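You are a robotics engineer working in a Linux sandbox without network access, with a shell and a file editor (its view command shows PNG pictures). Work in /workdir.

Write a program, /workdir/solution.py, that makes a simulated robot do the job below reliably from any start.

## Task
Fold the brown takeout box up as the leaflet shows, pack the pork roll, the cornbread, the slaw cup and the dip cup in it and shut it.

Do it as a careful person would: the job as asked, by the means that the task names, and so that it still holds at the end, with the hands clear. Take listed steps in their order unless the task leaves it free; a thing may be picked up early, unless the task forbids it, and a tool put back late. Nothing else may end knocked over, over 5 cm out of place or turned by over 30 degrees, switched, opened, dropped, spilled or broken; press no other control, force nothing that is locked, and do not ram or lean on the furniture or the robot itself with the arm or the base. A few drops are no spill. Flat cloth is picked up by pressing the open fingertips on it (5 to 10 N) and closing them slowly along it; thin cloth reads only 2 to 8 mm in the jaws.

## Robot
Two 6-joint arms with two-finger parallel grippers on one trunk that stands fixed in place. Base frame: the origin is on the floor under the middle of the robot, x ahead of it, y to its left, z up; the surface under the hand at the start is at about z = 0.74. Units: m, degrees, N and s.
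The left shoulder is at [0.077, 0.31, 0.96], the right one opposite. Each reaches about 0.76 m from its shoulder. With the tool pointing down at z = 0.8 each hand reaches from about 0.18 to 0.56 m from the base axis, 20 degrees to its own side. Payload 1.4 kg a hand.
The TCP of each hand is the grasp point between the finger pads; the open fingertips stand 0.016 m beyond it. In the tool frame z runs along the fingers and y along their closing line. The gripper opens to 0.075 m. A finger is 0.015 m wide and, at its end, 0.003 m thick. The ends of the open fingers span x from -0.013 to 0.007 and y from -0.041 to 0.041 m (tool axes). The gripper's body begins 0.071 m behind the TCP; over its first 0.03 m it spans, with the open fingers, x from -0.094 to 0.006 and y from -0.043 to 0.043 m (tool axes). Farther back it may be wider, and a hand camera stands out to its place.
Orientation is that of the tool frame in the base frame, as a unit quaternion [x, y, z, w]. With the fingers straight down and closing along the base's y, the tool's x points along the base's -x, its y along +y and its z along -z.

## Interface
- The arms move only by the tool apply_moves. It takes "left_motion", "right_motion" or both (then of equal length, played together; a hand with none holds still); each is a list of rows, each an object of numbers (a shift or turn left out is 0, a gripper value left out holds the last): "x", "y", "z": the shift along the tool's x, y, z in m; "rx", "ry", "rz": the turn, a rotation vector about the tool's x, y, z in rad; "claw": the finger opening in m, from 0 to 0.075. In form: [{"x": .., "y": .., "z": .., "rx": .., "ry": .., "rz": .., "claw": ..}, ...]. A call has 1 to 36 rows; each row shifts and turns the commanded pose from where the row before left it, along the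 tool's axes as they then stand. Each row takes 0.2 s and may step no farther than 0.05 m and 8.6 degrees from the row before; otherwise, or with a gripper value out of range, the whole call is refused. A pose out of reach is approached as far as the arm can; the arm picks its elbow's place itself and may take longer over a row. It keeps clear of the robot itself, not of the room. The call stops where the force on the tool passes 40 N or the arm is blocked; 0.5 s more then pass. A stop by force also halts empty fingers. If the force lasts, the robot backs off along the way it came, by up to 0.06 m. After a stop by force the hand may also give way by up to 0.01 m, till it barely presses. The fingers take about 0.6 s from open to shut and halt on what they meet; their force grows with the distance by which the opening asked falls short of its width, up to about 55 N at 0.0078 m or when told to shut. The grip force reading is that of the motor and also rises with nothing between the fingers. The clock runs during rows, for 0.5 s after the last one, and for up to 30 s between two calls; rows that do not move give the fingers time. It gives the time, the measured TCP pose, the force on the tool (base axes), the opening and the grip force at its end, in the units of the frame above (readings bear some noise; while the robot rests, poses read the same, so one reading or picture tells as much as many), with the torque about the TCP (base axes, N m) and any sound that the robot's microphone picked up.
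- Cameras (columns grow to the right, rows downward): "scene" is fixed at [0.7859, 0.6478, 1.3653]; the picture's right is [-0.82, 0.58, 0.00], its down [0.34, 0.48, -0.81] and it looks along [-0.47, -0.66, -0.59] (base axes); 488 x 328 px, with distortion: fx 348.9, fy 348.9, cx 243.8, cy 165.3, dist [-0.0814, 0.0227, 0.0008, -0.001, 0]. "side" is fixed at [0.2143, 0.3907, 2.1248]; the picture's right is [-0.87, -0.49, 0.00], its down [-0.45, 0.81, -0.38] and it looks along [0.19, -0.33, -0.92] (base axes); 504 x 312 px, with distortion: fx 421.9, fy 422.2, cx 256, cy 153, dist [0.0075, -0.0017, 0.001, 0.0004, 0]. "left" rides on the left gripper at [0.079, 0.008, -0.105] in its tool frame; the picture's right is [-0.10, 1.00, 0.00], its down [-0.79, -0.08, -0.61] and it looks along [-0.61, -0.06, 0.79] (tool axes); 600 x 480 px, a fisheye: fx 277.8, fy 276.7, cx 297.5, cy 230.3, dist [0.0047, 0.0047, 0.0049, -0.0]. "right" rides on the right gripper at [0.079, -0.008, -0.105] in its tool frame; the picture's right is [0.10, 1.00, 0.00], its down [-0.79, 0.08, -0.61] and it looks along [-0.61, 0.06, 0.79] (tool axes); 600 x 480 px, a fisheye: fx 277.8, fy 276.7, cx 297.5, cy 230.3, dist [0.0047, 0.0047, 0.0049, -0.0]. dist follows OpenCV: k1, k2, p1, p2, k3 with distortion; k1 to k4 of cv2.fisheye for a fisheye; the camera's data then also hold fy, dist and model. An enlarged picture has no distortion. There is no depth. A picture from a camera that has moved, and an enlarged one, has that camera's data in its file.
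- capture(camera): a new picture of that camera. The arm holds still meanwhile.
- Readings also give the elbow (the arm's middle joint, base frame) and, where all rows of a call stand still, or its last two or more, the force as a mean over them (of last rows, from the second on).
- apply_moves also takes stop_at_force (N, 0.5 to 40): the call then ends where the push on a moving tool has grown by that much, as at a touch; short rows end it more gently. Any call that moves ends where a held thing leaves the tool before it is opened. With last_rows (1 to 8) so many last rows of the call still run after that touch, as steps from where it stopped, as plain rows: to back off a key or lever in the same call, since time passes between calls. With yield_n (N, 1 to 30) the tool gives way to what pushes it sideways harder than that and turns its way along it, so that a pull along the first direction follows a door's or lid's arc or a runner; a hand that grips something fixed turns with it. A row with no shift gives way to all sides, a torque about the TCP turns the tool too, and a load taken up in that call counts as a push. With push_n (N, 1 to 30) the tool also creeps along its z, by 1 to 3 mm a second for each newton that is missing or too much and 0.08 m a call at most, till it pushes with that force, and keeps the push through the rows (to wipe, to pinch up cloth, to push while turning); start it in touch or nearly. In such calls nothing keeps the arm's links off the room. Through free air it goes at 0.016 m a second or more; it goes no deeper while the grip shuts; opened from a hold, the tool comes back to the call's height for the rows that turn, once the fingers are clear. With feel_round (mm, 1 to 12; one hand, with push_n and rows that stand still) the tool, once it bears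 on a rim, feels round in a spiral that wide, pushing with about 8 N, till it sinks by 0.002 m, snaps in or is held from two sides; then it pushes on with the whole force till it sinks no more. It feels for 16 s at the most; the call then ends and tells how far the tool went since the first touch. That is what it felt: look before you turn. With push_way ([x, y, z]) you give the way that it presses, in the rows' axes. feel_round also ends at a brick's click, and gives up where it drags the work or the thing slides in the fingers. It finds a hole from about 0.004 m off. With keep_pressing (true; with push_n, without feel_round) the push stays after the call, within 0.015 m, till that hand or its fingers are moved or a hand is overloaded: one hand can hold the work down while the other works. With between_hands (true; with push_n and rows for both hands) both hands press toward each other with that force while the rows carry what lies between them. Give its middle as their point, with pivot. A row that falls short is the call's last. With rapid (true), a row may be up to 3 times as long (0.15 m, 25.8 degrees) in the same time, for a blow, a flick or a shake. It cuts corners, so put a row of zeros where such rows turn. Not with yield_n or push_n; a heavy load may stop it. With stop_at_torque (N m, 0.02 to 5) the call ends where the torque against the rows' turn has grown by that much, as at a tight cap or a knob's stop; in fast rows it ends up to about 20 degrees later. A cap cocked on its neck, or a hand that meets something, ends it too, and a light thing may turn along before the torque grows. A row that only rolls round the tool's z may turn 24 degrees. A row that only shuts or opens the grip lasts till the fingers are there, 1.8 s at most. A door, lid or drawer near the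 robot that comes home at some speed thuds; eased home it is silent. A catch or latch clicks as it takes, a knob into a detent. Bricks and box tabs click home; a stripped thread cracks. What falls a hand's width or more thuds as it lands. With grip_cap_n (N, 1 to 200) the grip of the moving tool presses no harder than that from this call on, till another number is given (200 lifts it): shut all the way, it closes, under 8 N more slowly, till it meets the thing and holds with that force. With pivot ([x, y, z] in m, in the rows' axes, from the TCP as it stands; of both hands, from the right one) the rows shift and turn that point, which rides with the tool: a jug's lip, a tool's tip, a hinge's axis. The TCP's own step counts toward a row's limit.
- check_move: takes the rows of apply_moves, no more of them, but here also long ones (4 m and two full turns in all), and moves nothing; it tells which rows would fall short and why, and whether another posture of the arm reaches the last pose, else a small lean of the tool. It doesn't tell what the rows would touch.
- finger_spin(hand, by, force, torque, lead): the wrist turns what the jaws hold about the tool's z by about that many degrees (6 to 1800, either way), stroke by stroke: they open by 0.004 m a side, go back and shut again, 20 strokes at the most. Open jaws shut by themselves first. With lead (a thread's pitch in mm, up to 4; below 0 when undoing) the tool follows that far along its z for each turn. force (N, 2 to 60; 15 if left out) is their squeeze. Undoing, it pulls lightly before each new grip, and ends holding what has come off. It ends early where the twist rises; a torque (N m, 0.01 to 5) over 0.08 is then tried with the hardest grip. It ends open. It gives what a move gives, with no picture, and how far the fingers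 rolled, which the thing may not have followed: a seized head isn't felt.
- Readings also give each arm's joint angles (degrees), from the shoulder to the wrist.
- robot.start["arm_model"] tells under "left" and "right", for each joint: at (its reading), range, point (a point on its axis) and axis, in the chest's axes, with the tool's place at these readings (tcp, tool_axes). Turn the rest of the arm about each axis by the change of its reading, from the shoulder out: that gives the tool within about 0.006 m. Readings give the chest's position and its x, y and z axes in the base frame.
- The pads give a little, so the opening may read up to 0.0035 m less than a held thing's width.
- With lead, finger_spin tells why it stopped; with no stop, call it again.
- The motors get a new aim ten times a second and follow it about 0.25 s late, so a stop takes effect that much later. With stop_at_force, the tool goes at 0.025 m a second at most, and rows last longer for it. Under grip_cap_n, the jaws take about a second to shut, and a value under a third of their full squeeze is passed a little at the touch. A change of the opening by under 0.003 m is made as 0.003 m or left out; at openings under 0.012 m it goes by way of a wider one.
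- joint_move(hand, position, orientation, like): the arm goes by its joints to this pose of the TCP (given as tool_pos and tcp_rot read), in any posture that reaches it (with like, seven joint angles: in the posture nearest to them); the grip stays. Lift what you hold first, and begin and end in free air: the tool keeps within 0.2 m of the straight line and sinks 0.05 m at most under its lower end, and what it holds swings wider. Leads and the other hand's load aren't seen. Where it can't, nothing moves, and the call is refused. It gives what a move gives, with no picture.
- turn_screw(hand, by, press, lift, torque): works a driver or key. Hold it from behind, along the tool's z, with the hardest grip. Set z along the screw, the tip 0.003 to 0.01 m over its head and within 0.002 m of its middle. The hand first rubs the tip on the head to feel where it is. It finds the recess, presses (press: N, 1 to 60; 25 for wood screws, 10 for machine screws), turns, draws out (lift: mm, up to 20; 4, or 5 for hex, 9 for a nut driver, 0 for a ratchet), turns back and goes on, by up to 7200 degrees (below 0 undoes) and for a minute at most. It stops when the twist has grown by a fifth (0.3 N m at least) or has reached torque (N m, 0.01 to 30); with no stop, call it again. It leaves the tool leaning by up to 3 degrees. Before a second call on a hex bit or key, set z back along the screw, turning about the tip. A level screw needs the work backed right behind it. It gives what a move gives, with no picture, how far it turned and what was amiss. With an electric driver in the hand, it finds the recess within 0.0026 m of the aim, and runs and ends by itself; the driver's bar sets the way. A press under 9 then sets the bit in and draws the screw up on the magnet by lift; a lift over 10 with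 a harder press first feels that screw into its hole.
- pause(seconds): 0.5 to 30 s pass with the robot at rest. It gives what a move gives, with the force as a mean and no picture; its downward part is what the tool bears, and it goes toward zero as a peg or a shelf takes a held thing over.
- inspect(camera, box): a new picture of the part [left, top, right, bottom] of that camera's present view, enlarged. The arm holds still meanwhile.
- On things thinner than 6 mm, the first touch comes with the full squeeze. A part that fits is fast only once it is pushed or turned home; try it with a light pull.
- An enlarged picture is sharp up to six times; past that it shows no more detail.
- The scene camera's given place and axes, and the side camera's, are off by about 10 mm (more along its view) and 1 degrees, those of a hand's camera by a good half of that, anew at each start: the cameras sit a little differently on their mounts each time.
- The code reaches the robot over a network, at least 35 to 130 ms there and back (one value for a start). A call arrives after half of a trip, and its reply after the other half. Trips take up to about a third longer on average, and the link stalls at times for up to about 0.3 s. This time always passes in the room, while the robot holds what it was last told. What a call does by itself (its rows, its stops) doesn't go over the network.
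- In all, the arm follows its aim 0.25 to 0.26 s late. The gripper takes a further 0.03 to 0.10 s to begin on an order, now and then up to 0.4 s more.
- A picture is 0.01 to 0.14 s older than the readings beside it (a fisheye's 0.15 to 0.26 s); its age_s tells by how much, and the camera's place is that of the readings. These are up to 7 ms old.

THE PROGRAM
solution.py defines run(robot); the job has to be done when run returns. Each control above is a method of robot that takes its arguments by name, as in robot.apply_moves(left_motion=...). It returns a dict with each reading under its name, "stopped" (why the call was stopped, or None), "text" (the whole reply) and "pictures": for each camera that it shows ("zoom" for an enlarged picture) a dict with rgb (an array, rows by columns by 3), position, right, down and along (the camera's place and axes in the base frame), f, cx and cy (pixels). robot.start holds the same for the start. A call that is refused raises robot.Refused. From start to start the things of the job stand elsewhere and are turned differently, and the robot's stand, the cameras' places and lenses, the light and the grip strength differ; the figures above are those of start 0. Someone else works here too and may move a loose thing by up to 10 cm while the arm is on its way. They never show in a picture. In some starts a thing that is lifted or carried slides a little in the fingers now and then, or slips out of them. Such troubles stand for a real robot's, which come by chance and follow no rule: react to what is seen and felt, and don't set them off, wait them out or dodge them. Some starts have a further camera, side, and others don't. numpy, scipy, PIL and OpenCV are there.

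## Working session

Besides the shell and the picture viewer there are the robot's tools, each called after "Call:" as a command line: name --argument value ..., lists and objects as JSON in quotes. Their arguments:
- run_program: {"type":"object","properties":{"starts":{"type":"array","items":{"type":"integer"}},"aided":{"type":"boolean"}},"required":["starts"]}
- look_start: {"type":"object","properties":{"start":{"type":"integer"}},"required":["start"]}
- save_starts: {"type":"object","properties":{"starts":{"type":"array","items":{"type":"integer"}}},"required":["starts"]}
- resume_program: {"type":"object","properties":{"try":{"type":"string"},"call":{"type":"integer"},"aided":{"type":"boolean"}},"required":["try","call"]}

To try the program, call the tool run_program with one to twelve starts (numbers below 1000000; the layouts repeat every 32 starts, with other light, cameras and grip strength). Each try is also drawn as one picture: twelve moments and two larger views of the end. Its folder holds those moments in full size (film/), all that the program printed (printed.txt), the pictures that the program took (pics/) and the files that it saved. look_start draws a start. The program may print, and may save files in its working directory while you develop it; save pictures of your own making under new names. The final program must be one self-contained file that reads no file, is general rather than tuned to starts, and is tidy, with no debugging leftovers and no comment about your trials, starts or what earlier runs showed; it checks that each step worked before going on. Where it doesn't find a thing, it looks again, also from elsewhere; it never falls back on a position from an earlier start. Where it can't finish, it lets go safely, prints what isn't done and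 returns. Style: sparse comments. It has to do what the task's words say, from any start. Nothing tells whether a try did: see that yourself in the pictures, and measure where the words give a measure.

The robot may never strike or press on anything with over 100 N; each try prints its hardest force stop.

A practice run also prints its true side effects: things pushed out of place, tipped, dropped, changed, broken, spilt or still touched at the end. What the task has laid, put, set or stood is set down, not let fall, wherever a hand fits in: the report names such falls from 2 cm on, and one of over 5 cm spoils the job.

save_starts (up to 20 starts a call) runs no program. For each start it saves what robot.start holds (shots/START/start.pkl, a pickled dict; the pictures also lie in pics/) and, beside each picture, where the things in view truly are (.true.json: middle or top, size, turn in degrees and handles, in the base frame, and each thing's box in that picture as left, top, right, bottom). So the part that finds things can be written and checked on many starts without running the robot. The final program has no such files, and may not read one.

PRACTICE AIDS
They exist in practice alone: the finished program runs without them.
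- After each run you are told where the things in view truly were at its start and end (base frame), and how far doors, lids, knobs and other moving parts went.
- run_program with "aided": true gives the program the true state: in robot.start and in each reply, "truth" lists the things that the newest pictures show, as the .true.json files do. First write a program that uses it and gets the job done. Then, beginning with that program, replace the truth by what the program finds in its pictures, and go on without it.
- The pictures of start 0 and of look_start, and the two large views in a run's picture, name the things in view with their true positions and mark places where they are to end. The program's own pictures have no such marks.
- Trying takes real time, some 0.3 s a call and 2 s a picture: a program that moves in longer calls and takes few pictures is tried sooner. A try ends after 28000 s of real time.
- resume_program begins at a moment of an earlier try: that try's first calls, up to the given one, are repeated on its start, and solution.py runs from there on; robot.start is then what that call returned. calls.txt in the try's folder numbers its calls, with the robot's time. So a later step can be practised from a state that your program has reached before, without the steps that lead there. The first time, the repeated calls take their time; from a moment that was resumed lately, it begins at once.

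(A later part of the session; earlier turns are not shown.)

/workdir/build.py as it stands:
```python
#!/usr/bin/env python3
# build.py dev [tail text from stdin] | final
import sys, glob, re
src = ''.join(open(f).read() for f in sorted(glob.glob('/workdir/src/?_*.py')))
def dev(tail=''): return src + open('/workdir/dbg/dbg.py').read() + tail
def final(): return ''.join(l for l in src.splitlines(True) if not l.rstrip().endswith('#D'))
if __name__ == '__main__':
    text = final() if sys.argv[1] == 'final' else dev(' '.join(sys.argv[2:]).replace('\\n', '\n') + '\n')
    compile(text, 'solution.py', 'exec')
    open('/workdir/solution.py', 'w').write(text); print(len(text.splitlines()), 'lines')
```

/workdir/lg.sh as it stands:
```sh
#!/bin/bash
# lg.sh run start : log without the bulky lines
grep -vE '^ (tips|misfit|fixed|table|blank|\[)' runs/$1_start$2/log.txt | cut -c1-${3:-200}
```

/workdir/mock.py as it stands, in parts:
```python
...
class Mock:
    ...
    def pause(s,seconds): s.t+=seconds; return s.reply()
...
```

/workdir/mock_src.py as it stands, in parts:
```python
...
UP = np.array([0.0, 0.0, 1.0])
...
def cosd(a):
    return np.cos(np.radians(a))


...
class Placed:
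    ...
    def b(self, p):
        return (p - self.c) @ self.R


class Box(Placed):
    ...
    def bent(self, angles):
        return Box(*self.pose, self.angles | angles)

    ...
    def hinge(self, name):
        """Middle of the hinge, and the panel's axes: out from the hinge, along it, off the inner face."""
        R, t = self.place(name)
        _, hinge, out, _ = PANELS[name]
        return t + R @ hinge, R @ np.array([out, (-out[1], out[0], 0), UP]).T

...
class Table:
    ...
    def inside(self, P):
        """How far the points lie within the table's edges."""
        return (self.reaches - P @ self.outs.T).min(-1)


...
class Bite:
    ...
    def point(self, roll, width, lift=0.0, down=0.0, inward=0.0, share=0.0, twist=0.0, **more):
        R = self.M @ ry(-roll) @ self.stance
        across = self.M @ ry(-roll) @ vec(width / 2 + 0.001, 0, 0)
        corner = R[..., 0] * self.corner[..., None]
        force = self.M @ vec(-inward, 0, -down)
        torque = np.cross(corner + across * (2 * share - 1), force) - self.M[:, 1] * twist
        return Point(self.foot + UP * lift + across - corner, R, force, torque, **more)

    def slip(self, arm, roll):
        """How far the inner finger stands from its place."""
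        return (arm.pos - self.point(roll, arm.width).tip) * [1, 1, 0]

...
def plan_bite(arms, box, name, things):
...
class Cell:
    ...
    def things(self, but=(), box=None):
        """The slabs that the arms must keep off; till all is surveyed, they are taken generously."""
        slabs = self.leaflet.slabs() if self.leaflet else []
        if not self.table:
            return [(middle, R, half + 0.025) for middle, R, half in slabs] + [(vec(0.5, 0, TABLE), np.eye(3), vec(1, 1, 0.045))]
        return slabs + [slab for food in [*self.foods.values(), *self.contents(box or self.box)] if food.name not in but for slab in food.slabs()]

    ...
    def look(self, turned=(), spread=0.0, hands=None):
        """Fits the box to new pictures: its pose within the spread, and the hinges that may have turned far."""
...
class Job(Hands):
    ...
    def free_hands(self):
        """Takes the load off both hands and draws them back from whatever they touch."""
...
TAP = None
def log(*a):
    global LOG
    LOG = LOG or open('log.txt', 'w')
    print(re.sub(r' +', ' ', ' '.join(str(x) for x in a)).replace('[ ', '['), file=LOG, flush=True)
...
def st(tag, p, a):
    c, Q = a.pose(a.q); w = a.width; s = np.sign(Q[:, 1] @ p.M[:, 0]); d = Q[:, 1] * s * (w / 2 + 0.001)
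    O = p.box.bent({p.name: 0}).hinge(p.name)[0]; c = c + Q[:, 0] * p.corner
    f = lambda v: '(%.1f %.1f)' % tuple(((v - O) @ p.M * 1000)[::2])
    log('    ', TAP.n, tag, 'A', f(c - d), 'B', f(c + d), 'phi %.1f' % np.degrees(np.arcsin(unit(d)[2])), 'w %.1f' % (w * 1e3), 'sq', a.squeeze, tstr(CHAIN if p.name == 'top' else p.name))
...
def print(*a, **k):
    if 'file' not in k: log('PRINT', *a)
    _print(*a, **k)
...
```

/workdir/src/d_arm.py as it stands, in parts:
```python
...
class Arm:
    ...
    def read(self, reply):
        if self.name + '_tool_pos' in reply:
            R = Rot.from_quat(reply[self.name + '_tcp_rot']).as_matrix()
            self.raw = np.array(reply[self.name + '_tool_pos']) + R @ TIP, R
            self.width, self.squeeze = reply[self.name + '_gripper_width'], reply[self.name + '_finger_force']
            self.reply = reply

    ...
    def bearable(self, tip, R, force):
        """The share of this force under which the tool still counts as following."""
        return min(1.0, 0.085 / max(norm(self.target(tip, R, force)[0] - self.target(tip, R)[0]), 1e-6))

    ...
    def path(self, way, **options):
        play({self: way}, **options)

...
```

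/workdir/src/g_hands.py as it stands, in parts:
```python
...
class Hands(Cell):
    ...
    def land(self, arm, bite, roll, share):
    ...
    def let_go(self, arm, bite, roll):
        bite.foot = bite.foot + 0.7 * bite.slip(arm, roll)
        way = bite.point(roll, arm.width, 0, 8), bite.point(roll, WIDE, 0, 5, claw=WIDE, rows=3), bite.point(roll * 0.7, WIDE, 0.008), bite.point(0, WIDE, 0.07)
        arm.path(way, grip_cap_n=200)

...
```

```bash
cd /workdir && grep -m1 -n " nip" runs/089_start7/log.txt; grep -E "^ ?[0-9]+ " runs/089_start7/calls.txt | sed -n 58,75p | cut -c1-80; grep "^==" runs/088_start7/log.txt | head -4; grep -A5 "nip .* far right level -2.0" runs/088_start7/log.txt | head -7; sed -n '/^== far (try 1)/,/nip/p' runs/088_start7/log.txt | head
cat > x_nip2.txt <<'E'
def trial(job, name, cap, down, rolls, hold=1.5, share=0.4, level=-2, first=5):
    merit, arm, bite = plan_bite(job.arms, job.box, name, job.things())
    log('TRIAL', name, arm.name, 'cap', cap, 'down', down, 'share', share, bite.stance[:, 2])
    roll = level
    job.land(arm, bite, roll, share)
    reach = bite.length; width = reach + bite.behind - 0.001
    st('press', bite, arm)
    arm.path([bite.point(roll, width, 0, 12, 0, share, claw=reach + 0.001, rows=6)], grip_cap_n=first)
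    st('close', bite, arm)
    width = arm.width
    bite.foot = bite.foot + 0.7 * bite.slip(arm, roll)
    arm.path([bite.point(roll, width, 0, down, 1, share, rows=2), bite.point(roll, width, 0, down, 1, share, claw=reach - 0.003, rows=3)], grip_cap_n=cap)
    st('load', bite, arm)
    for r in rolls:
        arm.path([bite.point(r, width - 0.001, 0, down, 1, 0, min(0.2, 0.02 * (r + 2)))])
        st('r%d' % r, bite, arm)
        if r == 7:
            job.robot.pause(seconds=hold); arm.path([bite.point(r, width - 0.001, 0, down, 1, 0, 0.18)]); st('wait', bite, arm)
    job.let_go(arm, bite, rolls[-1])
    job.look([name], hands=[arm])

def EXTRA(job):
    for cap, down in ((8, 22), (13, 22), (18, 26)):
        trial(job, 'far', cap, down, (1, 4, 7, 10))
    trial(job, 'far', 13, 22, (1, 4, 8, 11, 14, 17, 20, 24, 28))
E
./build.py dev "$(cat x_nip2.txt)"
```

```text
19: nip 1.00 top right level 0.0 top 40 [0. 0. -1.] [0. 1. 0.]
58 83.4 s capture
59 86.1 s apply_moves
60 88.6 s apply_moves
61 89.7 s pause
62 89.8 s inspect
63 90.0 s inspect
64 90.1 s capture
65 90.2 s capture
66 93.9 s apply_moves
67 95.0 s pause
68 95.1 s capture
69 96.0 s apply_moves
70 96.8 s apply_moves
71 97.6 s apply_moves
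72 99.0 s apply_moves
73 100.5 s apply_moves
74 103.7 s apply_moves
75 106.3 s apply_moves
== near (try 1) call 65 t 90 cpu 8 [343.5 -172.3 143.7]
== far (try 1) call 194 t 266 cpu 21 [375.5 -195.4 143.5]
== far (try 1) call 214 t 288 cpu 27 [375.8 -195.2 143.5]
== far (try 2) call 361 t 465 cpu 44 [373.1 -130.7 157.7]
 nip 1.00 far right level -2.0 top 40 [0. 0. -1.] [0. -1. 0.]
 glance right 56 0.96 53 [-1.6 -0.4 0.6]
 254 press A (-11.4 0.3) B (65.3 -2.2) phi -1.9 w 74.7 sq 0.1 <332 -130 159> far=0
 255 close A (-6.0 0.7) B (55.1 -1.8) phi -2.3 w 59.1 sq 7.4 <335 -131 159> far=0
 256 top A (-5.6 0.9) B (37.1 36.3) phi 39.6 w 53.4 sq 0.0 <334 -130 159> far=0
 fit 0.88 337
--
== far (try 1) call 194 t 266 cpu 21 [375.5 -195.4 143.5]
 try far [350. -130. 159.4] cost 6.61 merit 0.68
 carry 0.87 dip cup left [3.2 -0.9 11. ] [0.5 -0.1 -0.9] [485. 135. 0.] 15
 FOOD 200 dip cup err [3.6 2.1 0. ] 0.98 72 
 seen [4.7 -0.2 0. ] 0.0
PRINT Trouble at the step "far": something is in the way of the left hand
 fit 0.93 603
 LOOK 210 True err [-0.8 0.1 -0.2] near=86/86 nbe=-13/-14 nfe=-14/-14 
 FOOD 214 cornbread err [-3.1 1.9 -0.3] 0.82 231 
 FOOD 214 slaw cup err [-5.2 1.9 0. ] 0.72 116 
2775 lines
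```

Call:
run_program --starts '[7]' --aided true

```text
start 7: the program ran to its end; ended at 190 s after 145 calls; force stops 0; side effects: none; picture: runs/090_start7/film.png
truly, at the start (base frame, m): brown takeout box middle [0.324, -0.173, 0.741], turned 143.0 degrees; pork roll middle [0.688, -0.054, 0.759], turned -154.0 degrees; brown takeout box inside top [0.323, -0.175, 0.743], turned 143.0 degrees; cornbread middle [0.564, 0.089, 0.757], turned 116.0 degrees; slaw cup middle [0.557, -0.166, 0.76], turned 140.0 degrees; dip cup middle [0.543, -0.003, 0.756], turned 26.0 degrees; brown takeout box back wall middle [0.253, -0.268, 0.741], turned to -0.0 degrees (shut 90.0, open 0.0); brown takeout box left side middle [0.427, -0.25, 0.741], turned to 0.0 degrees (shut 90.0, open 0.0); brown takeout box left back ear middle [0.356, -0.344, 0.741], turned to 0.0 degrees (shut 90.0, open 0.0); brown takeout box right side middle [0.221, -0.097, 0.741], turned to 0.0 degrees (shut 90.0, open 0.0); brown takeout box right back ear middle [0.151, -0.191, 0.741], turned to 0.0 degrees (shut 90.0, open 0.0); brown takeout box front wall middle [0.395, -0.079, 0.741], turned to -0.0 degrees (shut 90.0, open 0.0); brown takeout box lid middle [0.186, -0.359, 0.741], turned to 0.0 degrees (shut 90.0, open 0.0); brown takeout box left front ear middle [0.497, -0.156, 0.741], turned to -0.0 degrees (shut 90.0, open 0.0); brown takeout box wall top middle [0.413, -0.055, 0.741], turned to -0.0 degrees (shut 90.0, open 0.0); brown takeout box left lid wing middle [0.278, -0.432, 0.741], turned to 0.0 degrees (shut 90.0, open 0.0)
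truly, at the end (base frame, m): brown takeout box middle [0.315, -0.163, 0.741], turned 146.0 degrees; pork roll middle [0.688, -0.054, 0.759], turned -154.0 degrees; brown takeout box inside top [0.314, -0.164, 0.743], turned 146.0 degrees; cornbread middle [0.564, 0.089, 0.757], turned 116.0 degrees; slaw cup middle [0.557, -0.166, 0.76], turned 140.0 degrees; dip cup middle [0.543, -0.003, 0.756], turned 26.0 degrees; brown takeout box left side middle [0.421, -0.235, 0.744], turned to 6.2 degrees (shut 90.0, open 0.0); brown takeout box left back ear middle [0.354, -0.332, 0.744], turned to 0.3 degrees (shut 90.0, open 0.0); brown takeout box left front ear middle [0.486, -0.137, 0.744], turned to 0.1 degrees (shut 90.0, open 0.0); brown takeout box back wall middle [0.248, -0.261, 0.742], turned to 0.0 degrees (shut 90.0, open 0.0); brown takeout box front wall middle [0.381, -0.065, 0.742], turned to 0.0 degrees (shut 90.0, open 0.0); brown takeout box wall top middle [0.398, -0.04, 0.742], turned to -0.0 degrees (shut 90.0, open 0.0); leaflet middle [0.615, -0.391, 0.873], turned -134.0 degrees; brown takeout box inner wall middle [0.414, -0.016, 0.742], turned to -0.0 degrees (shut 90.0, open 0.0); brown takeout box left lid wing middle [0.28, -0.423, 0.742], turned to 0.1 degrees (shut 90.0, open 0.0); brown takeout box right side middle [0.208, -0.091, 0.742], turned to 0.1 degrees (shut 90.0, open 0.0)
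truly, parts that move: brown takeout box back wall turns from 90 (shut) to 0 (open) degrees: -0 at the start, -0 to 0.2 on the way, 0 at the end; brown takeout box left side turns from 90 (shut) to 0 (open) degrees: 0 at the start, 0 to 22.2 on the way, 6.2 at the end; brown takeout box left back ear turns from 90 (shut) to 0 (open) degrees: 0 at the start, 0 to 0.3 on the way, 0.3 at the end; brown takeout box right side turns from 90 (shut) to 0 (open) degrees: 0 at the start, 0 to 0.1 on the way, 0.1 at the end; brown takeout box right back ear turns from 90 (shut) to 0 (open) degrees: 0 at the start, 0 to 0 on the way, 0 at the end; brown takeout box front wall turns from 90 (shut) to 0 (open) degrees: -0 at the start, -0 to 0.1 on the way, 0 at the end; brown takeout box lid turns from 90 (shut) to 0 (open) degrees: 0 at the start, -0.1 to 0 on the way, -0.1 at the end; brown takeout box left front ear turns from 90 (shut) to 0 (open) degrees: -0 at the start, -0 to 0.1 on the way, 0.1 at the end
```

```bash
cd /workdir; ./lg.sh 090 7 130 | sed -n '/TRIAL/,$p' | grep -vE "glance|fit|LOOK"
```

```text
TRIAL far right cap 8 down 22 share 0.4 [0. 0. -1.]
 72 press A (-7.3 0.8) B (69.6 -0.9) phi -1.3 w 75.0 sq 0.1 <324 -173 143> far=0
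 73 close A (-3.3 1.3) B (54.2 -0.6) phi -1.9 w 55.5 sq 3.1 <325 -174 143> far=1
 74 load A (-2.7 1.1) B (52.9 -1.7) phi -2.8 w 53.7 sq 11.6 <325 -174 143> far=0
 75 r1 A (-2.3 0.8) B (53.4 2.0) phi 1.2 w 53.7 sq 10.3 <325 -174 143> far=4
 76 r4 A (-2.5 1.0) B (53.0 4.9) phi 4.0 w 53.7 sq 10.2 <325 -174 143> far=7
 77 r7 A (-2.7 0.8) B (52.3 7.7) phi 7.2 w 53.4 sq 9.4 <325 -174 143> far=10
 79 wait A (-2.8 0.8) B (52.1 7.7) phi 7.2 w 53.4 sq 8.9 <325 -174 143> far=10
 80 r10 A (-2.9 0.8) B (51.7 10.3) phi 9.9 w 53.4 sq 8.5 <325 -174 143> far=13
TRIAL far right cap 13 down 22 share 0.4 [0. 0. -1.]
 91 press A (-12.3 1.6) B (64.3 -1.8) phi -2.5 w 74.7 sq 0.0 <321 -169 144> far=0
 92 close A (-6.8 1.3) B (55.2 -0.8) phi -2.0 w 60.0 sq 5.1 <323 -170 144> far=1
 93 load A (-7.0 1.0) B (54.3 -1.5) phi -2.3 w 59.4 sq 13.6 <323 -170 144> far=1
 94 r1 A (-6.7 0.8) B (54.6 2.1) phi 1.2 w 59.4 sq 12.8 <323 -170 144> far=4
 95 r4 A (-6.6 0.9) B (54.4 5.2) phi 4.0 w 59.1 sq 12.5 <323 -170 144> far=8
 96 r7 A (-6.9 0.9) B (53.8 8.3) phi 7.0 w 59.1 sq 11.1 <323 -170 144> far=11
 98 wait A (-6.7 0.9) B (53.6 8.3) phi 7.0 w 58.8 sq 11.1 <323 -170 144> far=11
 99 r10 A (-7.1 1.0) B (52.8 11.4) phi 9.8 w 58.8 sq 10.0 <323 -170 144> far=14
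TRIAL far right cap 18 down 26 share 0.4 [0. 0. -1.]
 111 press A (-8.5 0.9) B (67.8 -1.6) phi -1.9 w 74.4 sq 0.0 <319 -166 145> far=0
 112 close A (-5.6 0.8) B (54.6 -1.2) phi -1.9 w 58.2 sq 5.6 <320 -167 145> far=1
 113 load A (-6.5 0.5) B (53.0 -2.4) phi -2.8 w 57.6 sq 15.2 <320 -167 145> far=0
 114 r1 A (-6.0 0.8) B (53.6 2.0) phi 1.1 w 57.6 sq 14.4 <320 -167 145> far=4
 115 r4 A (-6.1 0.8) B (53.1 4.7) phi 3.7 w 57.3 sq 15.4 <320 -167 145> far=7
 116 r7 A (-6.3 0.9) B (52.5 7.9) phi 6.8 w 57.3 sq 14.0 <320 -167 145> far=11
 118 wait A (-6.3 1.0) B (52.3 7.9) phi 6.8 w 57.0 sq 15.5 <320 -167 145> far=11
 119 r10 A (-6.8 0.5) B (51.4 10.4) phi 9.7 w 57.0 sq 14.7 <320 -167 145> far=14
TRIAL far right cap 13 down 22 share 0.4 [0. 0. -1.]
 129 press A (-10.5 1.2) B (66.2 -1.2) phi -1.8 w 74.7 sq 0.0 <314 -163 146> far=0
 130 close A (-7.0 1.3) B (54.4 -0.5) phi -1.7 w 59.4 sq 4.7 <316 -164 146> far=1
 131 load A (-6.0 1.1) B (53.3 -0.8) phi -1.8 w 57.3 sq 13.3 <316 -164 146> far=1
 132 r1 A (-5.2 0.8) B (53.8 2.5) phi 1.7 w 57.0 sq 13.4 <316 -164 146> far=5
 133 r4 A (-5.5 1.1) B (53.3 5.8) phi 4.5 w 57.0 sq 12.7 <316 -164 146> far=8
 134 r8 A (-5.7 1.2) B (52.3 9.9) phi 8.5 w 56.7 sq 11.8 <316 -164 146> far=13
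 135 r11 A (-6.1 1.1) B (51.5 12.2) phi 10.9 w 56.7 sq 11.1 <316 -164 146> far=16
 136 r14 A (-6.0 1.3) B (50.6 15.5) phi 14.1 w 56.4 sq 9.9 <316 -164 146> far=19
 137 r17 A (-6.0 1.2) B (49.5 18.3) phi 17.1 w 56.1 sq 8.5 <316 -164 146> far=22
 138 r20 A (-4.3 1.1) B (43.3 18.3) phi 19.8 w 48.6 sq 0.0 <315 -163 146> far=6
 139 r24 A (-4.3 1.4) B (42.0 21.7) phi 23.7 w 48.6 sq 0.0 <315 -163 146> far=6
 140 r28 A (-4.3 1.5) B (40.3 24.7) phi 27.5 w 48.3 sq 0.1 <315 -163 146> far=6
END call 145 t 189.1 cpu 11 mem 175 front=0 top=-0 inner=-0 back=0 lid=-0 flap=0 near=0 nbe=0 nfe=-0 nw=0 far=6 fbe=0 ffe=0 fw=0
```

```bash
cd /workdir && for s in 2 13; do grep -B4 "40 N" runs/089_start$s/log.txt | head -5 | cut -c1-130; done; grep -h -B1 FAILED runs/089_start{9,19,30}/log.txt | grep '!!' | cut -c1-150
cat > x_nip3.txt <<'E'
def trial(job, arm, bite, cap, down, single):
    angle, top = bite.box.angles[bite.name], bite.top
    roll, share = (-2, 0.4) if angle < 7 else (min(2, -2 + angle / 8), 0)
    job.land(arm, bite, roll, share)
    reach = bite.length * cosd(angle); width = reach + bite.behind - 0.001
    st('press', bite, arm)
    arm.path([bite.point(roll, width, 0, 12, 0, share / 2, claw=reach + 0.002, rows=5)], grip_cap_n=5)
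    st('close', bite, arm)
    width = arm.width
    bite.foot = bite.foot + 0.7 * bite.slip(arm, roll)
    down *= arm.bearable(*bite.point(top / 2, width)[:2], -UP * down)
    log('  down %.0f' % down)
    arm.path([bite.point(roll, width, 0, down, 1, share / 2, rows=2), bite.point(roll, width, 0, down, 1, share / 2, claw=reach - 0.002, rows=2)], grip_cap_n=cap)
    st('load', bite, arm)
    rolls = np.linspace(5, top, 7)
    way = [bite.point(r, width - 0.001 - r / 15000, 0, down, 1 - r / 20, 0, 0.2, claw=reach - 0.002 - 0.0035 * (1 - k % 2), rows=2) for k, r in enumerate(rolls)]
    if single:
        arm.path(way, grip_cap_n=cap)
    else:
        for r, p in zip(rolls, way):
            before = arm.width
            arm.path([p], grip_cap_n=cap)
            st('r%d' % r, bite, arm)
            if arm.width < before - 0.004: break
        top = r
    st('top', bite, arm)
    job.let_go(arm, bite, top)

def EXTRA(job):
    k = int(abs(job.box.c[0] * 7000 + job.box.c[1] * 3000)) % 3
    for rnd in range(2):
        for name in ('far', 'top', 'near', 'near wing', 'far wing', 'flap'):
            if TAP.t > 260: return
            if job.box.angles[name] > 11: continue
            O, M = job.box.bent({name: 0}).hinge(name)
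            if min(job.table.inside(O + M[:, 0] * 0.071), job.table.inside(O - M[:, 0] * 0.03)) < 0: continue
            merit, arm, bite = plan_bite(job.arms, job.box, name, job.things())
            if merit < 0.35: continue
            k += 1; v = 'EFG'[k % 3]
            log(' nip %.2f' % merit, name, arm.name, 'level %.1f' % (k % 3), 'top', bite.top, bite.stance[:, 2], bite.stance[:, 0], v)
            before = job.box.angles[name]
            try:
                trial(job, arm, bite, *{'E': (13, 22, False), 'F': (13, 22, True), 'G': (16, 25, False)}[v])
            except Failed as e:
                log('FAILED', e); job.free_hands()
            job.box.angles[name] = max(job.box.angles[name], 10)
            job.look([name], hands=[arm])
            if name in TAP.now: job.box.angles[name] = TAP.now[name]
            log('RES', v, name, '%.0f %.0f' % (before, job.box.angles[name]))
E
./build.py dev "$(cat x_nip3.txt)"
cat > nip3.py <<'E'
import re,glob,sys
for d in sorted(glob.glob('runs/%s_start*'%sys.argv[1])):
    out=''
    for l in open(d+'/log.txt').read().split('\n'):
        m=re.match(r' nip (\S+) (.+?) (left|right) level (\S+) top (\d+) \[(.*?)\] \[(.*?)\] ?(.*)',l)
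        if m: name=m[2]; key={'far wing':'fw','near wing':'nw'}.get(name,name); out='%s %s %s %s p%s%s'%(d[14:],m[8],key,m[3][0],m[6].split()[1],'+-'[float(m[7].split()[1])<0])
        if l.startswith(' down') and len(l)<12: out+=' N'+l.split()[1]
        g=re.match(r' \d+ (\w+) A \((\S+) (\S+)\) B \((\S+) (\S+)\) phi (\S+) w (\S+) sq (\S+)',l)
        if g and g[1]!='press':
            a=re.search(r' %s=(-?\d+)'%key,l); b=re.search(r' inner=(-?\d+)',l)
            out+=' %.0f:%.0f/%.0f=%s'%(float(g[6]),float(g[7]),float(g[8]),(int(a[1])+(int(b[1]) if b else 0)) if a else '?')
        if l.startswith('FAILED'): out+=' F:'+l[35:90]
        if l.startswith('RES'): print(out,'=>',*l.split()[-2:])
E
```

```text
 nip 0.96 far right level 3.0 top 40 [0. 0. -1.] [0. -1. 0.]
 glance right 65 0.98 60 [-2.4 -1. 0.4]
 86 press A (-15.0 -0.3) B (61.9 -2.7) phi -1.8 w 74.9 sq 0.1 <401 -175 170> far=0
 87 close A (-14.1 -0.2) B (52.8 -2.6) phi -2.1 w 65.0 sq 5.7 <402 -175 170> far=0
 !! 88 apply_moves stopped in row 5 (right hand): the force on the tool passed its limit at 40 N (the readings are from after the 
 LOOK 76 True err [0.8 0.1 -0.1] top=1/2 
RES A top 0 2
 nip 1.00 far right level 1.0 top 40 [0. 0. -1.] [0. -1. 0.]
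 glance right 47 1.00 40 [-1.5 0.5 -0.2]
 !! 83 apply_moves stopped in row 4 (right hand): the force on the tool passed its limit at 40 N (the readings are from after the 
 !! 100 apply_moves stopped in row 13 (left hand): the arm was blocked (hand on something outside); the commanded pose is now the measured one
 !! 97 apply_moves stopped in row 12 (right hand): the arm was blocked (hand on something outside); the commanded pose is now the measured one
 !! 149 apply_moves stopped in row 12 (right hand): the arm was blocked (hand on something outside); the commanded pose is now the measured one
 !! 101 apply_moves stopped in row 12 (right hand): the arm was blocked (hand on something outside); the commanded pose is now the measured one
2799 lines
```

Call:
run_program --starts '[7,9,19,21]' --aided true

```text
start 7: the program ran to its end; ended at 240 s after 164 calls; force stops 0; side effects: none; picture: runs/091_start7/film.png
truly, at the start (base frame, m): brown takeout box middle [0.324, -0.173, 0.741], turned 143.0 degrees; pork roll middle [0.688, -0.054, 0.759], turned -154.0 degrees; brown takeout box inside top [0.323, -0.175, 0.743], turned 143.0 degrees; cornbread middle [0.564, 0.089, 0.757], turned 116.0 degrees; slaw cup middle [0.557, -0.166, 0.76], turned 140.0 degrees; dip cup middle [0.543, -0.003, 0.756], turned 26.0 degrees; brown takeout box back wall middle [0.253, -0.268, 0.741], turned to -0.0 degrees (shut 90.0, open 0.0); brown takeout box left side middle [0.427, -0.25, 0.741], turned to 0.0 degrees (shut 90.0, open 0.0); brown takeout box left back ear middle [0.356, -0.344, 0.741], turned to 0.0 degrees (shut 90.0, open 0.0); brown takeout box right side middle [0.221, -0.097, 0.741], turned to 0.0 degrees (shut 90.0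, open 0.0); brown takeout box right back ear middle [0.151, -0.191, 0.741], turned to 0.0 degrees (shut 90.0, open 0.0); brown takeout box front wall middle [0.395, -0.079, 0.741], turned to -0.0 degrees (shut 90.0, open 0.0); brown takeout box lid middle [0.186, -0.359, 0.741], turned to 0.0 degrees (shut 90.0, open 0.0); brown takeout box left front ear middle [0.497, -0.156, 0.741], turned to -0.0 degrees (shut 90.0, open 0.0); brown takeout box wall top middle [0.413, -0.055, 0.741], turned to -0.0 degrees (shut 90.0, open 0.0); brown takeout box left lid wing middle [0.278, -0.432, 0.741], turned to 0.0 degrees (shut 90.0, open 0.0)
truly, at the end (base frame, m): brown takeout box middle [0.323, -0.176, 0.742], turned 145.0 degrees; pork roll middle [0.688, -0.054, 0.759], turned -154.0 degrees; brown takeout box inside top [0.322, -0.177, 0.743], turned 145.0 degrees; cornbread middle [0.564, 0.089, 0.757], turned 116.0 degrees; slaw cup middle [0.557, -0.166, 0.76], turned 140.0 degrees; dip cup middle [0.543, -0.003, 0.756], turned 26.0 degrees; brown takeout box left lid wing middle [0.283, -0.435, 0.742], turned to 0.2 degrees (shut 90.0, open 0.0); brown takeout box left back ear middle [0.359, -0.345, 0.746], turned to 0.0 degrees (shut 90.0, open 0.0); brown takeout box lid middle [0.189, -0.364, 0.741], turned to 0.0 degrees (shut 90.0, open 0.0); brown takeout box back wall middle [0.254, -0.272, 0.742], turned to -0.0 degrees (shut 90.0, open 0.0); brown takeout box lid flap middle [0.126, -0.453, 0.742], turned to 0.2 degrees (shut 90.0, open 0.0); brown takeout box left side middle [0.427, -0.25, 0.746], turned to 9.9 degrees (shut 90.0, open 0.0); brown takeout box right lid wing middle [0.091, -0.299, 0.742], turned to 0.1 degrees (shut 90.0, open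 0.0); brown takeout box right back ear middle [0.15, -0.198, 0.742], turned to 0.2 degrees (shut 90.0, open 0.0); leaflet middle [0.615, -0.391, 0.873], turned -134.0 degrees; brown takeout box left front ear middle [0.495, -0.154, 0.746], turned to -0.0 degrees (shut 90.0, open 0.0)
truly, parts that move: brown takeout box back wall turns from 90 (shut) to 0 (open) degrees: -0 at the start, -0.1 to 0.1 on the way, -0 at the end; brown takeout box left side turns from 90 (shut) to 0 (open) degrees: 0 at the start, 0 to 36.2 on the way, 9.9 at the end; brown takeout box left back ear turns from 90 (shut) to 0 (open) degrees: 0 at the start, 0 to 0.1 on the way, 0 at the end; brown takeout box right side turns from 90 (shut) to 0 (open) degrees: 0 at the start, 0 to 0 on the way, 0 at the end; brown takeout box right back ear turns from 90 (shut) to 0 (open) degrees: 0 at the start, 0 to 0.2 on the way, 0.2 at the end; brown takeout box front wall turns from 90 (shut) to 0 (open) degrees: -0 at the start, -0.2 to 0.4 on the way, -0.1 at the end; brown takeout box lid turns from 90 (shut) to 0 (open) degrees: 0 at the start, 0 to 0.1 on the way, 0 at the end; brown takeout box left front ear turns from 90 (shut) to 0 (open) degrees: -0 at the start, -0 to -0 on the way, -0 at the end

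start 9: the program ran to its end; ended at 278 s after 191 calls; force stops 0; side effects: none; picture: runs/091_start9/film.png
truly, at the start (base frame, m): brown takeout box middle [0.449, 0.086, 0.741], turned -177.0 degrees; pork roll middle [0.354, 0.489, 0.759], turned -103.0 degrees; brown takeout box inside top [0.449, 0.084, 0.743], turned -177.0 degrees; cornbread middle [0.329, 0.351, 0.757], turned -164.0 degrees; slaw cup middle [0.585, 0.473, 0.76], turned -68.0 degrees; dip cup middle [0.425, 0.362, 0.756], turned 15.0 degrees; brown takeout box right back ear middle [0.328, -0.038, 0.741], turned to 0.0 degrees (shut 90.0, open 0.0); brown takeout box right side middle [0.321, 0.079, 0.741], turned to 0.0 degrees (shut 90.0, open 0.0); brown takeout box right lid wing middle [0.344, -0.155, 0.741], turned to 0.0 degrees (shut 90.0, open 0.0); brown takeout box back wall middle [0.455, -0.032, 0.741], turned to -0.0 degrees (shut 90.0, open 0.0); brown takeout box right front ear middle [0.315, 0.196, 0.741], turned to -0.0 degrees (shut 90.0, open 0.0); brown takeout box lid middle [0.462, -0.145, 0.741], turned to 0.0 degrees (shut 90.0, open 0.0); brown takeout box inner wall middle [0.44, 0.263, 0.741], turned to -0.0 degrees (shut 90.0, open 0.0); brown takeout box wall top middle [0.441, 0.234, 0.741], turned to -0.0 degrees (shut 90.0, open 0.0); brown takeout box front wall middle [0.443, 0.204, 0.741], turned to -0.0 degrees (shut 90.0, open 0.0); brown takeout box left back ear middle [0.583, -0.025, 0.741], turned to 0.0 degrees (shut 90.0, open 0.0)
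truly, at the end (base frame, m): brown takeout box middle [0.437, 0.091, 0.742], turned -175.0 degrees; pork roll middle [0.354, 0.489, 0.759], turned -103.0 degrees; brown takeout box inside top [0.437, 0.09, 0.743], turned -175.0 degrees; cornbread middle [0.329, 0.351, 0.757], turned -164.0 degrees; slaw cup middle [0.585, 0.473, 0.76], turned -68.0 degrees; dip cup middle [0.425, 0.362, 0.756], turned 15.0 degrees; brown takeout box inner wall middle [0.422, 0.268, 0.747], turned to 6.6 degrees (shut 90.0, open 0.0); brown takeout box lid flap middle [0.466, -0.246, 0.748], turned to 16.1 degrees (shut 90.0, open 0.0); brown takeout box wall top middle [0.425, 0.239, 0.742], turned to 4.7 degrees (shut 90.0, open 0.0); brown takeout box front wall middle [0.427, 0.209, 0.742], turned to -0.2 degrees (shut 90.0, open 0.0); brown takeout box lid middle [0.457, -0.139, 0.741], turned to 0.0 degrees (shut 90.0, open 0.0); brown takeout box left front ear middle [0.555, 0.219, 0.742], turned to 0.0 degrees (shut 90.0, open 0.0); brown takeout box right front ear middle [0.3, 0.198, 0.745], turned to 0.1 degrees (shut 90.0, open 0.0); brown takeout box right lid wing middle [0.34, -0.153, 0.742], turned to 0.2 degrees (shut 90.0, open 0.0); brown takeout box left lid wing middle [0.574, -0.133, 0.742], turned to 0.3 degrees (shut 90.0, open 0.0); brown takeout box left side middle [0.565, 0.102, 0.742], turned to 0.1 degrees (shut 90.0, open 0.0)
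truly, parts that move: brown takeout box right back ear turns from 90 (shut) to 0 (open) degrees: 0 at the start, 0 to 0.3 on the way, 0.2 at the end; brown takeout box right side turns from 90 (shut) to 0 (open) degrees: 0 at the start, 0 to 25.9 on the way, 6.8 at the end; brown takeout box right lid wing turns from 90 (shut) to 0 (open) degrees: 0 at the start, 0 to 12.5 on the way, 0.2 at the end; brown takeout box back wall turns from 90 (shut) to 0 (open) degrees: -0 at the start, -0.1 to 0.1 on the way, 0 at the end; brown takeout box right front ear turns from 90 (shut) to 0 (open) degrees: -0 at the start, -0 to 0.1 on the way, 0.1 at the end; brown takeout box lid turns from 90 (shut) to 0 (open) degrees: 0 at the start, -0.1 to 0 on the way, 0 at the end; brown takeout box inner wall turns from 90 (shut) to 0 (open) degrees: -0 at the start, -0.2 to 24.8 on the way, 6.6 at the end; brown takeout box wall top turns from 90 (shut) to 0 (open) degrees: -0 at the start, -0 to 21.9 on the way, 4.7 at the end

start 19: the program ran to its end; ended at 266 s after 191 calls; force stops 0; side effects: none; picture: runs/091_start19/film.png
truly, at the start (base frame, m): brown takeout box middle [0.455, -0.292, 0.741], turned -157.0 degrees; pork roll middle [0.374, 0.008, 0.759], turned 7.0 degrees; brown takeout box inside top [0.456, -0.294, 0.743], turned -157.0 degrees; cornbread middle [0.566, 0.09, 0.757], turned -13.0 degrees; slaw cup middle [0.511, 0.172, 0.76], turned -91.0 degrees; dip cup middle [0.4, 0.174, 0.756], turned -7.0 degrees; brown takeout box inner wall middle [0.386, -0.129, 0.741], turned to -0.0 degrees (shut 90.0, open 0.0); brown takeout box right front ear middle [0.291, -0.234, 0.741], turned to -0.0 degrees (shut 90.0,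 open 0.0); brown takeout box wall top middle [0.397, -0.156, 0.741], turned to -0.0 degrees (shut 90.0, open 0.0); brown takeout box front wall middle [0.409, -0.183, 0.741], turned to -0.0 degrees (shut 90.0, open 0.0); brown takeout box right side middle [0.337, -0.342, 0.741], turned to 0.0 degrees (shut 90.0, open 0.0); brown takeout box left front ear middle [0.527, -0.134, 0.741], turned to -0.0 degrees (shut 90.0, open 0.0); brown takeout box left side middle [0.573, -0.242, 0.741], turned to 0.0 degrees (shut 90.0, open 0.0); brown takeout box right back ear middle [0.383, -0.45, 0.741], turned to 0.0 degrees (shut 90.0, open 0.0); brown takeout box back wall middle [0.501, -0.401, 0.741], turned to -0.0 degrees (shut 90.0, open 0.0); brown takeout box left back ear middle [0.619, -0.351, 0.741], turned to 0.0 degrees (shut 90.0, open 0.0)
truly, at the end (base frame, m): brown takeout box middle [0.443, -0.295, 0.741], turned -157.0 degrees; pork roll middle [0.374, 0.008, 0.759], turned 7.0 degrees; brown takeout box inside top [0.444, -0.297, 0.743], turned -157.0 degrees; cornbread middle [0.566, 0.09, 0.757], turned -13.0 degrees; slaw cup middle [0.511, 0.172, 0.76], turned -91.0 degrees; dip cup middle [0.4, 0.174, 0.756], turned -7.0 degrees; brown takeout box right side middle [0.326, -0.346, 0.745], turned to 7.5 degrees (shut 90.0, open 0.0); brown takeout box right front ear middle [0.279, -0.238, 0.745], turned to 0.3 degrees (shut 90.0, open 0.0); brown takeout box right back ear middle [0.372, -0.454, 0.745], turned to 0.2 degrees (shut 90.0, open 0.0); brown takeout box front wall middle [0.396, -0.187, 0.742], turned to 0.2 degrees (shut 90.0, open 0.0); brown takeout box back wall middle [0.49, -0.404, 0.742], turned to 0.1 degrees (shut 90.0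, open 0.0); brown takeout box wall top middle [0.384, -0.159, 0.742], turned to 7.5 degrees (shut 90.0, open 0.0); brown takeout box inner wall middle [0.373, -0.133, 0.749], turned to 7.0 degrees (shut 90.0, open 0.0); brown takeout box right lid wing middle [0.428, -0.557, 0.742], turned to 0.1 degrees (shut 90.0, open 0.0); brown takeout box left side middle [0.56, -0.245, 0.745], turned to 7.3 degrees (shut 90.0, open 0.0); brown takeout box lid middle [0.535, -0.508, 0.742], turned to -0.1 degrees (shut 90.0, open 0.0)
truly, parts that move: brown takeout box inner wall turns from 90 (shut) to 0 (open) degrees: -0 at the start, -1.4 to 26.3 on the way, 7 at the end; brown takeout box right front ear turns from 90 (shut) to 0 (open) degrees: -0 at the start, -0 to 0.4 on the way, 0.3 at the end; brown takeout box wall top turns from 90 (shut) to 0 (open) degrees: -0 at the start, -0 to 24.8 on the way, 7.5 at the end; brown takeout box front wall turns from 90 (shut) to 0 (open) degrees: -0 at the start, -0.2 to 0.3 on the way, 0.2 at the end; brown takeout box right side turns from 90 (shut) to 0 (open) degrees: 0 at the start, 0 to 26.3 on the way, 7.5 at the end; brown takeout box left front ear turns from 90 (shut) to 0 (open) degrees: -0 at the start, -0 to 0.2 on the way, 0.2 at the end; brown takeout box left side turns from 90 (shut) to 0 (open) degrees: 0 at the start, 0 to 7.3 on the way, 7.3 at the end; brown takeout box right back ear turns from 90 (shut) to 0 (open) degrees: 0 at the start, 0 to 0.2 on the way, 0.2 at the end

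start 21: the program ran to its end; ended at 238 s after 177 calls; force stops 0; side effects: none; picture: runs/091_start21/film.png
truly, at the start (base frame, m): brown takeout box middle [0.431, -0.234, 0.741], turned 158.0 degrees; pork roll middle [0.47, 0.246, 0.759], turned -88.0 degrees; brown takeout box inside top [0.43, -0.235, 0.743], turned 158.0 degrees; cornbread middle [0.472, 0.067, 0.757], turned -177.0 degrees; slaw cup middle [0.568, 0.14, 0.76], turned -71.0 degrees; dip cup middle [0.581, -0.006, 0.756], turned 109.0 degrees; brown takeout box right side middle [0.312, -0.187, 0.741], turned to 0.0 degrees (shut 90.0, open 0.0); brown takeout box right front ear middle [0.355, -0.077, 0.741], turned to -0.0 degrees (shut 90.0, open 0.0); brown takeout box right back ear middle [0.269, -0.296, 0.741], turned to 0.0 degrees (shut 90.0, open 0.0); brown takeout box front wall middle [0.474, -0.124, 0.741], turned to -0.0 degrees (shut 90.0, open 0.0); brown takeout box wall top middle [0.485, -0.096, 0.741], turned to -0.0 degrees (shut 90.0, open 0.0); brown takeout box inner wall middle [0.496, -0.069, 0.741], turned to -0.0 degrees (shut 90.0, open 0.0); brown takeout box back wall middle [0.387, -0.344, 0.741], turned to -0.0 degrees (shut 90.0, open 0.0); brown takeout box right lid wing middle [0.235, -0.409, 0.741], turned to 0.0 degrees (shut 90.0, open 0.0); brown takeout box left side middle [0.55, -0.281, 0.741], turned to 0.0 degrees (shut 90.0, open 0.0); brown takeout box left front ear middle [0.593, -0.171, 0.741], turned to -0.0 degrees (shut 90.0, open 0.0)
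truly, at the end (base frame, m): brown takeout box middle [0.418, -0.242, 0.742], turned 159.0 degrees; pork roll middle [0.47, 0.246, 0.759], turned -88.0 degrees; brown takeout box inside top [0.417, -0.244, 0.743], turned 159.0 degrees; cornbread middle [0.472, 0.067, 0.757], turned -177.0 degrees; slaw cup middle [0.568, 0.14, 0.76], turned -71.0 degrees; dip cup middle [0.581, -0.006, 0.756], turned 109.0 degrees; brown takeout box left lid wing middle [0.442, -0.504, 0.742], turned to 0.1 degrees (shut 90.0, open 0.0); brown takeout box left back ear middle [0.492, -0.398, 0.751], turned to 0.0 degrees (shut 90.0, open 0.0); brown takeout box lid middle [0.334, -0.458, 0.741], turned to 0.0 degrees (shut 90.0, open 0.0); brown takeout box lid flap middle [0.294, -0.559, 0.742], turned to 0.2 degrees (shut 90.0, open 0.0); brown takeout box back wall middle [0.375, -0.353, 0.741], turned to 0.0 degrees (shut 90.0, open 0.0); brown takeout box left side middle [0.536, -0.289, 0.751], turned to 21.8 degrees (shut 90.0, open 0.0); brown takeout box right lid wing middle [0.223, -0.418, 0.741], turned to -0.0 degrees (shut 90.0, open 0.0); brown takeout box right back ear middle [0.256, -0.305, 0.742], turned to 0.0 degrees (shut 90.0, open 0.0); brown takeout box right side middle [0.299, -0.196, 0.742], turned to 0.1 degrees (shut 90.0, open 0.0); brown takeout box left front ear middle [0.578, -0.179, 0.751], turned to -0.0 degrees (shut 90.0, open 0.0)
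truly, parts that move: brown takeout box right side turns from 90 (shut) to 0 (open) degrees: 0 at the start, 0 to 0.1 on the way, 0.1 at the end; brown takeout box right front ear turns from 90 (shut) to 0 (open) degrees: -0 at the start, -0 to 0.1 on the way, 0.1 at the end; brown takeout box right back ear turns from 90 (shut) to 0 (open) degrees: 0 at the start, 0 to 0 on the way, 0 at the end; brown takeout box front wall turns from 90 (shut) to 0 (open) degrees: -0 at the start, -0.1 to 0.3 on the way, -0.1 at the end; brown takeout box wall top turns from 90 (shut) to 0 (open) degrees: -0 at the start, -0 to 10.4 on the way, 0.4 at the end; brown takeout box inner wall turns from 90 (shut) to 0 (open) degrees: -0 at the start, -0.1 to 10.2 on the way, 0.2 at the end; brown takeout box back wall turns from 90 (shut) to 0 (open) degrees: -0 at the start, -0 to 0.1 on the way, 0 at the end; brown takeout box right lid wing turns from 90 (shut) to 0 (open) degrees: 0 at the start, 0 to 0 on the way, -0 at the end
```

```bash
cd /workdir; python3 nip3.py 091
```

```text
19 E far r p0.- -2:62/9=0 N11 -2:62/8=0 4:50/0=0 4:50/0=0 => 0 0
19 F top r p0.+ -2:63/8=0 N22 -2:62/14=0 39:51/0=5 => 0 6
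19 G near r p0.- -1:58/4=1 N25 -1:56/14=0 6:55/13=8 12:55/14=15 18:53/10=21 24:51/8=26 29:47/0=4 35:49/0=4 41:47/0=4 41:47/0=4 => 0 6
19 E nw r p0.5- -1:54/0=0 N17 -1:47/9=0 7:45/8=8 12:43/0=0 18:40/0=0 24:42/0=0 29:39/0=0 35:42/0=0 40:39/0=0 40:39/0=0 => 0 0
19 F far r p0.- -2:58/4=1 N12 -2:52/4=2 39:48/0=7 => -0 7
19 G top r p0.+ -2:62/7=5 N25 -2:61/14=5 5:61/13=13 12:57/9=21 17:54/14=27 23:54/12=33 28:54/12=38 34:54/11=45 40:53/8=51 40:53/8=51 => 6 7
19 E near r p0.- -0:59/6=7 N22 -1:56/12=6 6:56/10=14 12:56/10=17 18:50/11=21 18:50/11=21 => 6 8
21 F far r p0.- -2:62/6=1 N15 -2:58/12=1 39:46/0=6 => 0 6
21 G top r p0.+ -2:64/6=0 N17 -2:62/13=1 6:57/9=10 6:57/9=10 => 0 0
21 E fw r p0.+ -2:54/2=0 N14 -2:52/10=0 5:52/8=8 11:45/0=0 11:45/0=0 => 0 0
21 F flap r p0.- -1:53/0=0 N22 -2:50/9=0 39:37/0=0 => 0 0
21 G far r p0.- -2:60/7=7 N15 -2:53/12=8 6:49/14=16 11:49/14=21 17:49/13=27 22:49/13=33 28:49/12=39 34:49/11=45 39:49/14=51 39:49/14=51 => 6 22
21 E top r p0.+ -2:63/8=1 N17 -2:62/8=1 5:61/9=10 11:60/8=17 17:54/4=20 17:54/4=20 => 2 0
21 F fw r p0.+ -2:52/5=0 N15 -2:46/8=1 38:38/0=0 => 0 0
7 G far r p0.- -2:63/7=1 N25 -2:62/14=1 5:61/13=9 10:61/14=16 17:56/9=22 17:56/9=22 => 0 4
7 E top r p0.+ -2:62/9=1 N18 -2:60/12=1 6:59/10=10 11:59/8=16 18:53/0=0 18:53/0=0 => 0 0
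7 F fw r p-0.4- -1:52/6=0 N22 -1:49/9=0 28:38/0=1 => 0 1
7 G far r p0.- -2:62/10=5 N25 -2:58/12=6 5:58/14=14 11:57/16=20 17:55/7=27 23:51/5=31 28:48/10=36 35:50/0=10 40:46/0=10 40:46/0=10 => 5 10
7 E top r p0.+ -2:65/9=1 N18 -2:65/8=1 5:64/8=10 12:58/6=16 12:58/6=16 => 2 0
7 F fw r p-0.4- -1:53/0=1 N22 -2:48/12=0 28:38/0=0 => 1 0
9 E far l p-0.4- -2:61/4=0 N11 -2:52/3=1 6:48/6=8 12:51/0=0 18:48/0=0 24:50/0=0 29:47/0=0 36:50/0=0 41:47/0=0 41:47/0=0 => 0 0
9 F top l p0.+ -2:62/8=0 N22 -2:60/14=1 41:53/2=45 => 0 5
9 G near l p0.4- -1:60/7=0 N25 -1:57/12=0 6:57/13=8 12:54/11=15 18:50/13=20 24:50/11=26 30:47/0=6 35:50/0=6 40:45/0=6 40:45/0=6 => 0 7
9 E nw r p0.+ -1:54/13=0 N22 -1:50/13=0 6:50/11=8 10:50/10=12 13:39/0=0 13:39/0=0 => 0 0
9 F flap r p0.- -2:53/10=0 N22 -2:53/9=0 41:39/0=16 => 0 16
9 G far l p-0.3- -2:59/4=1 N11 -2:52/2=1 6:48/7=8 12:51/0=0 18:48/0=0 23:50/0=0 29:47/0=0 35:50/0=0 40:47/0=0 40:47/0=0 => -0 0
9 E top l p0.+ -1:64/5=11 N22 -0:62/8=11 6:62/13=19 11:61/11=25 17:61/8=33 23:57/6=39 29:52/10=44 29:52/10=44 => 10 5
```

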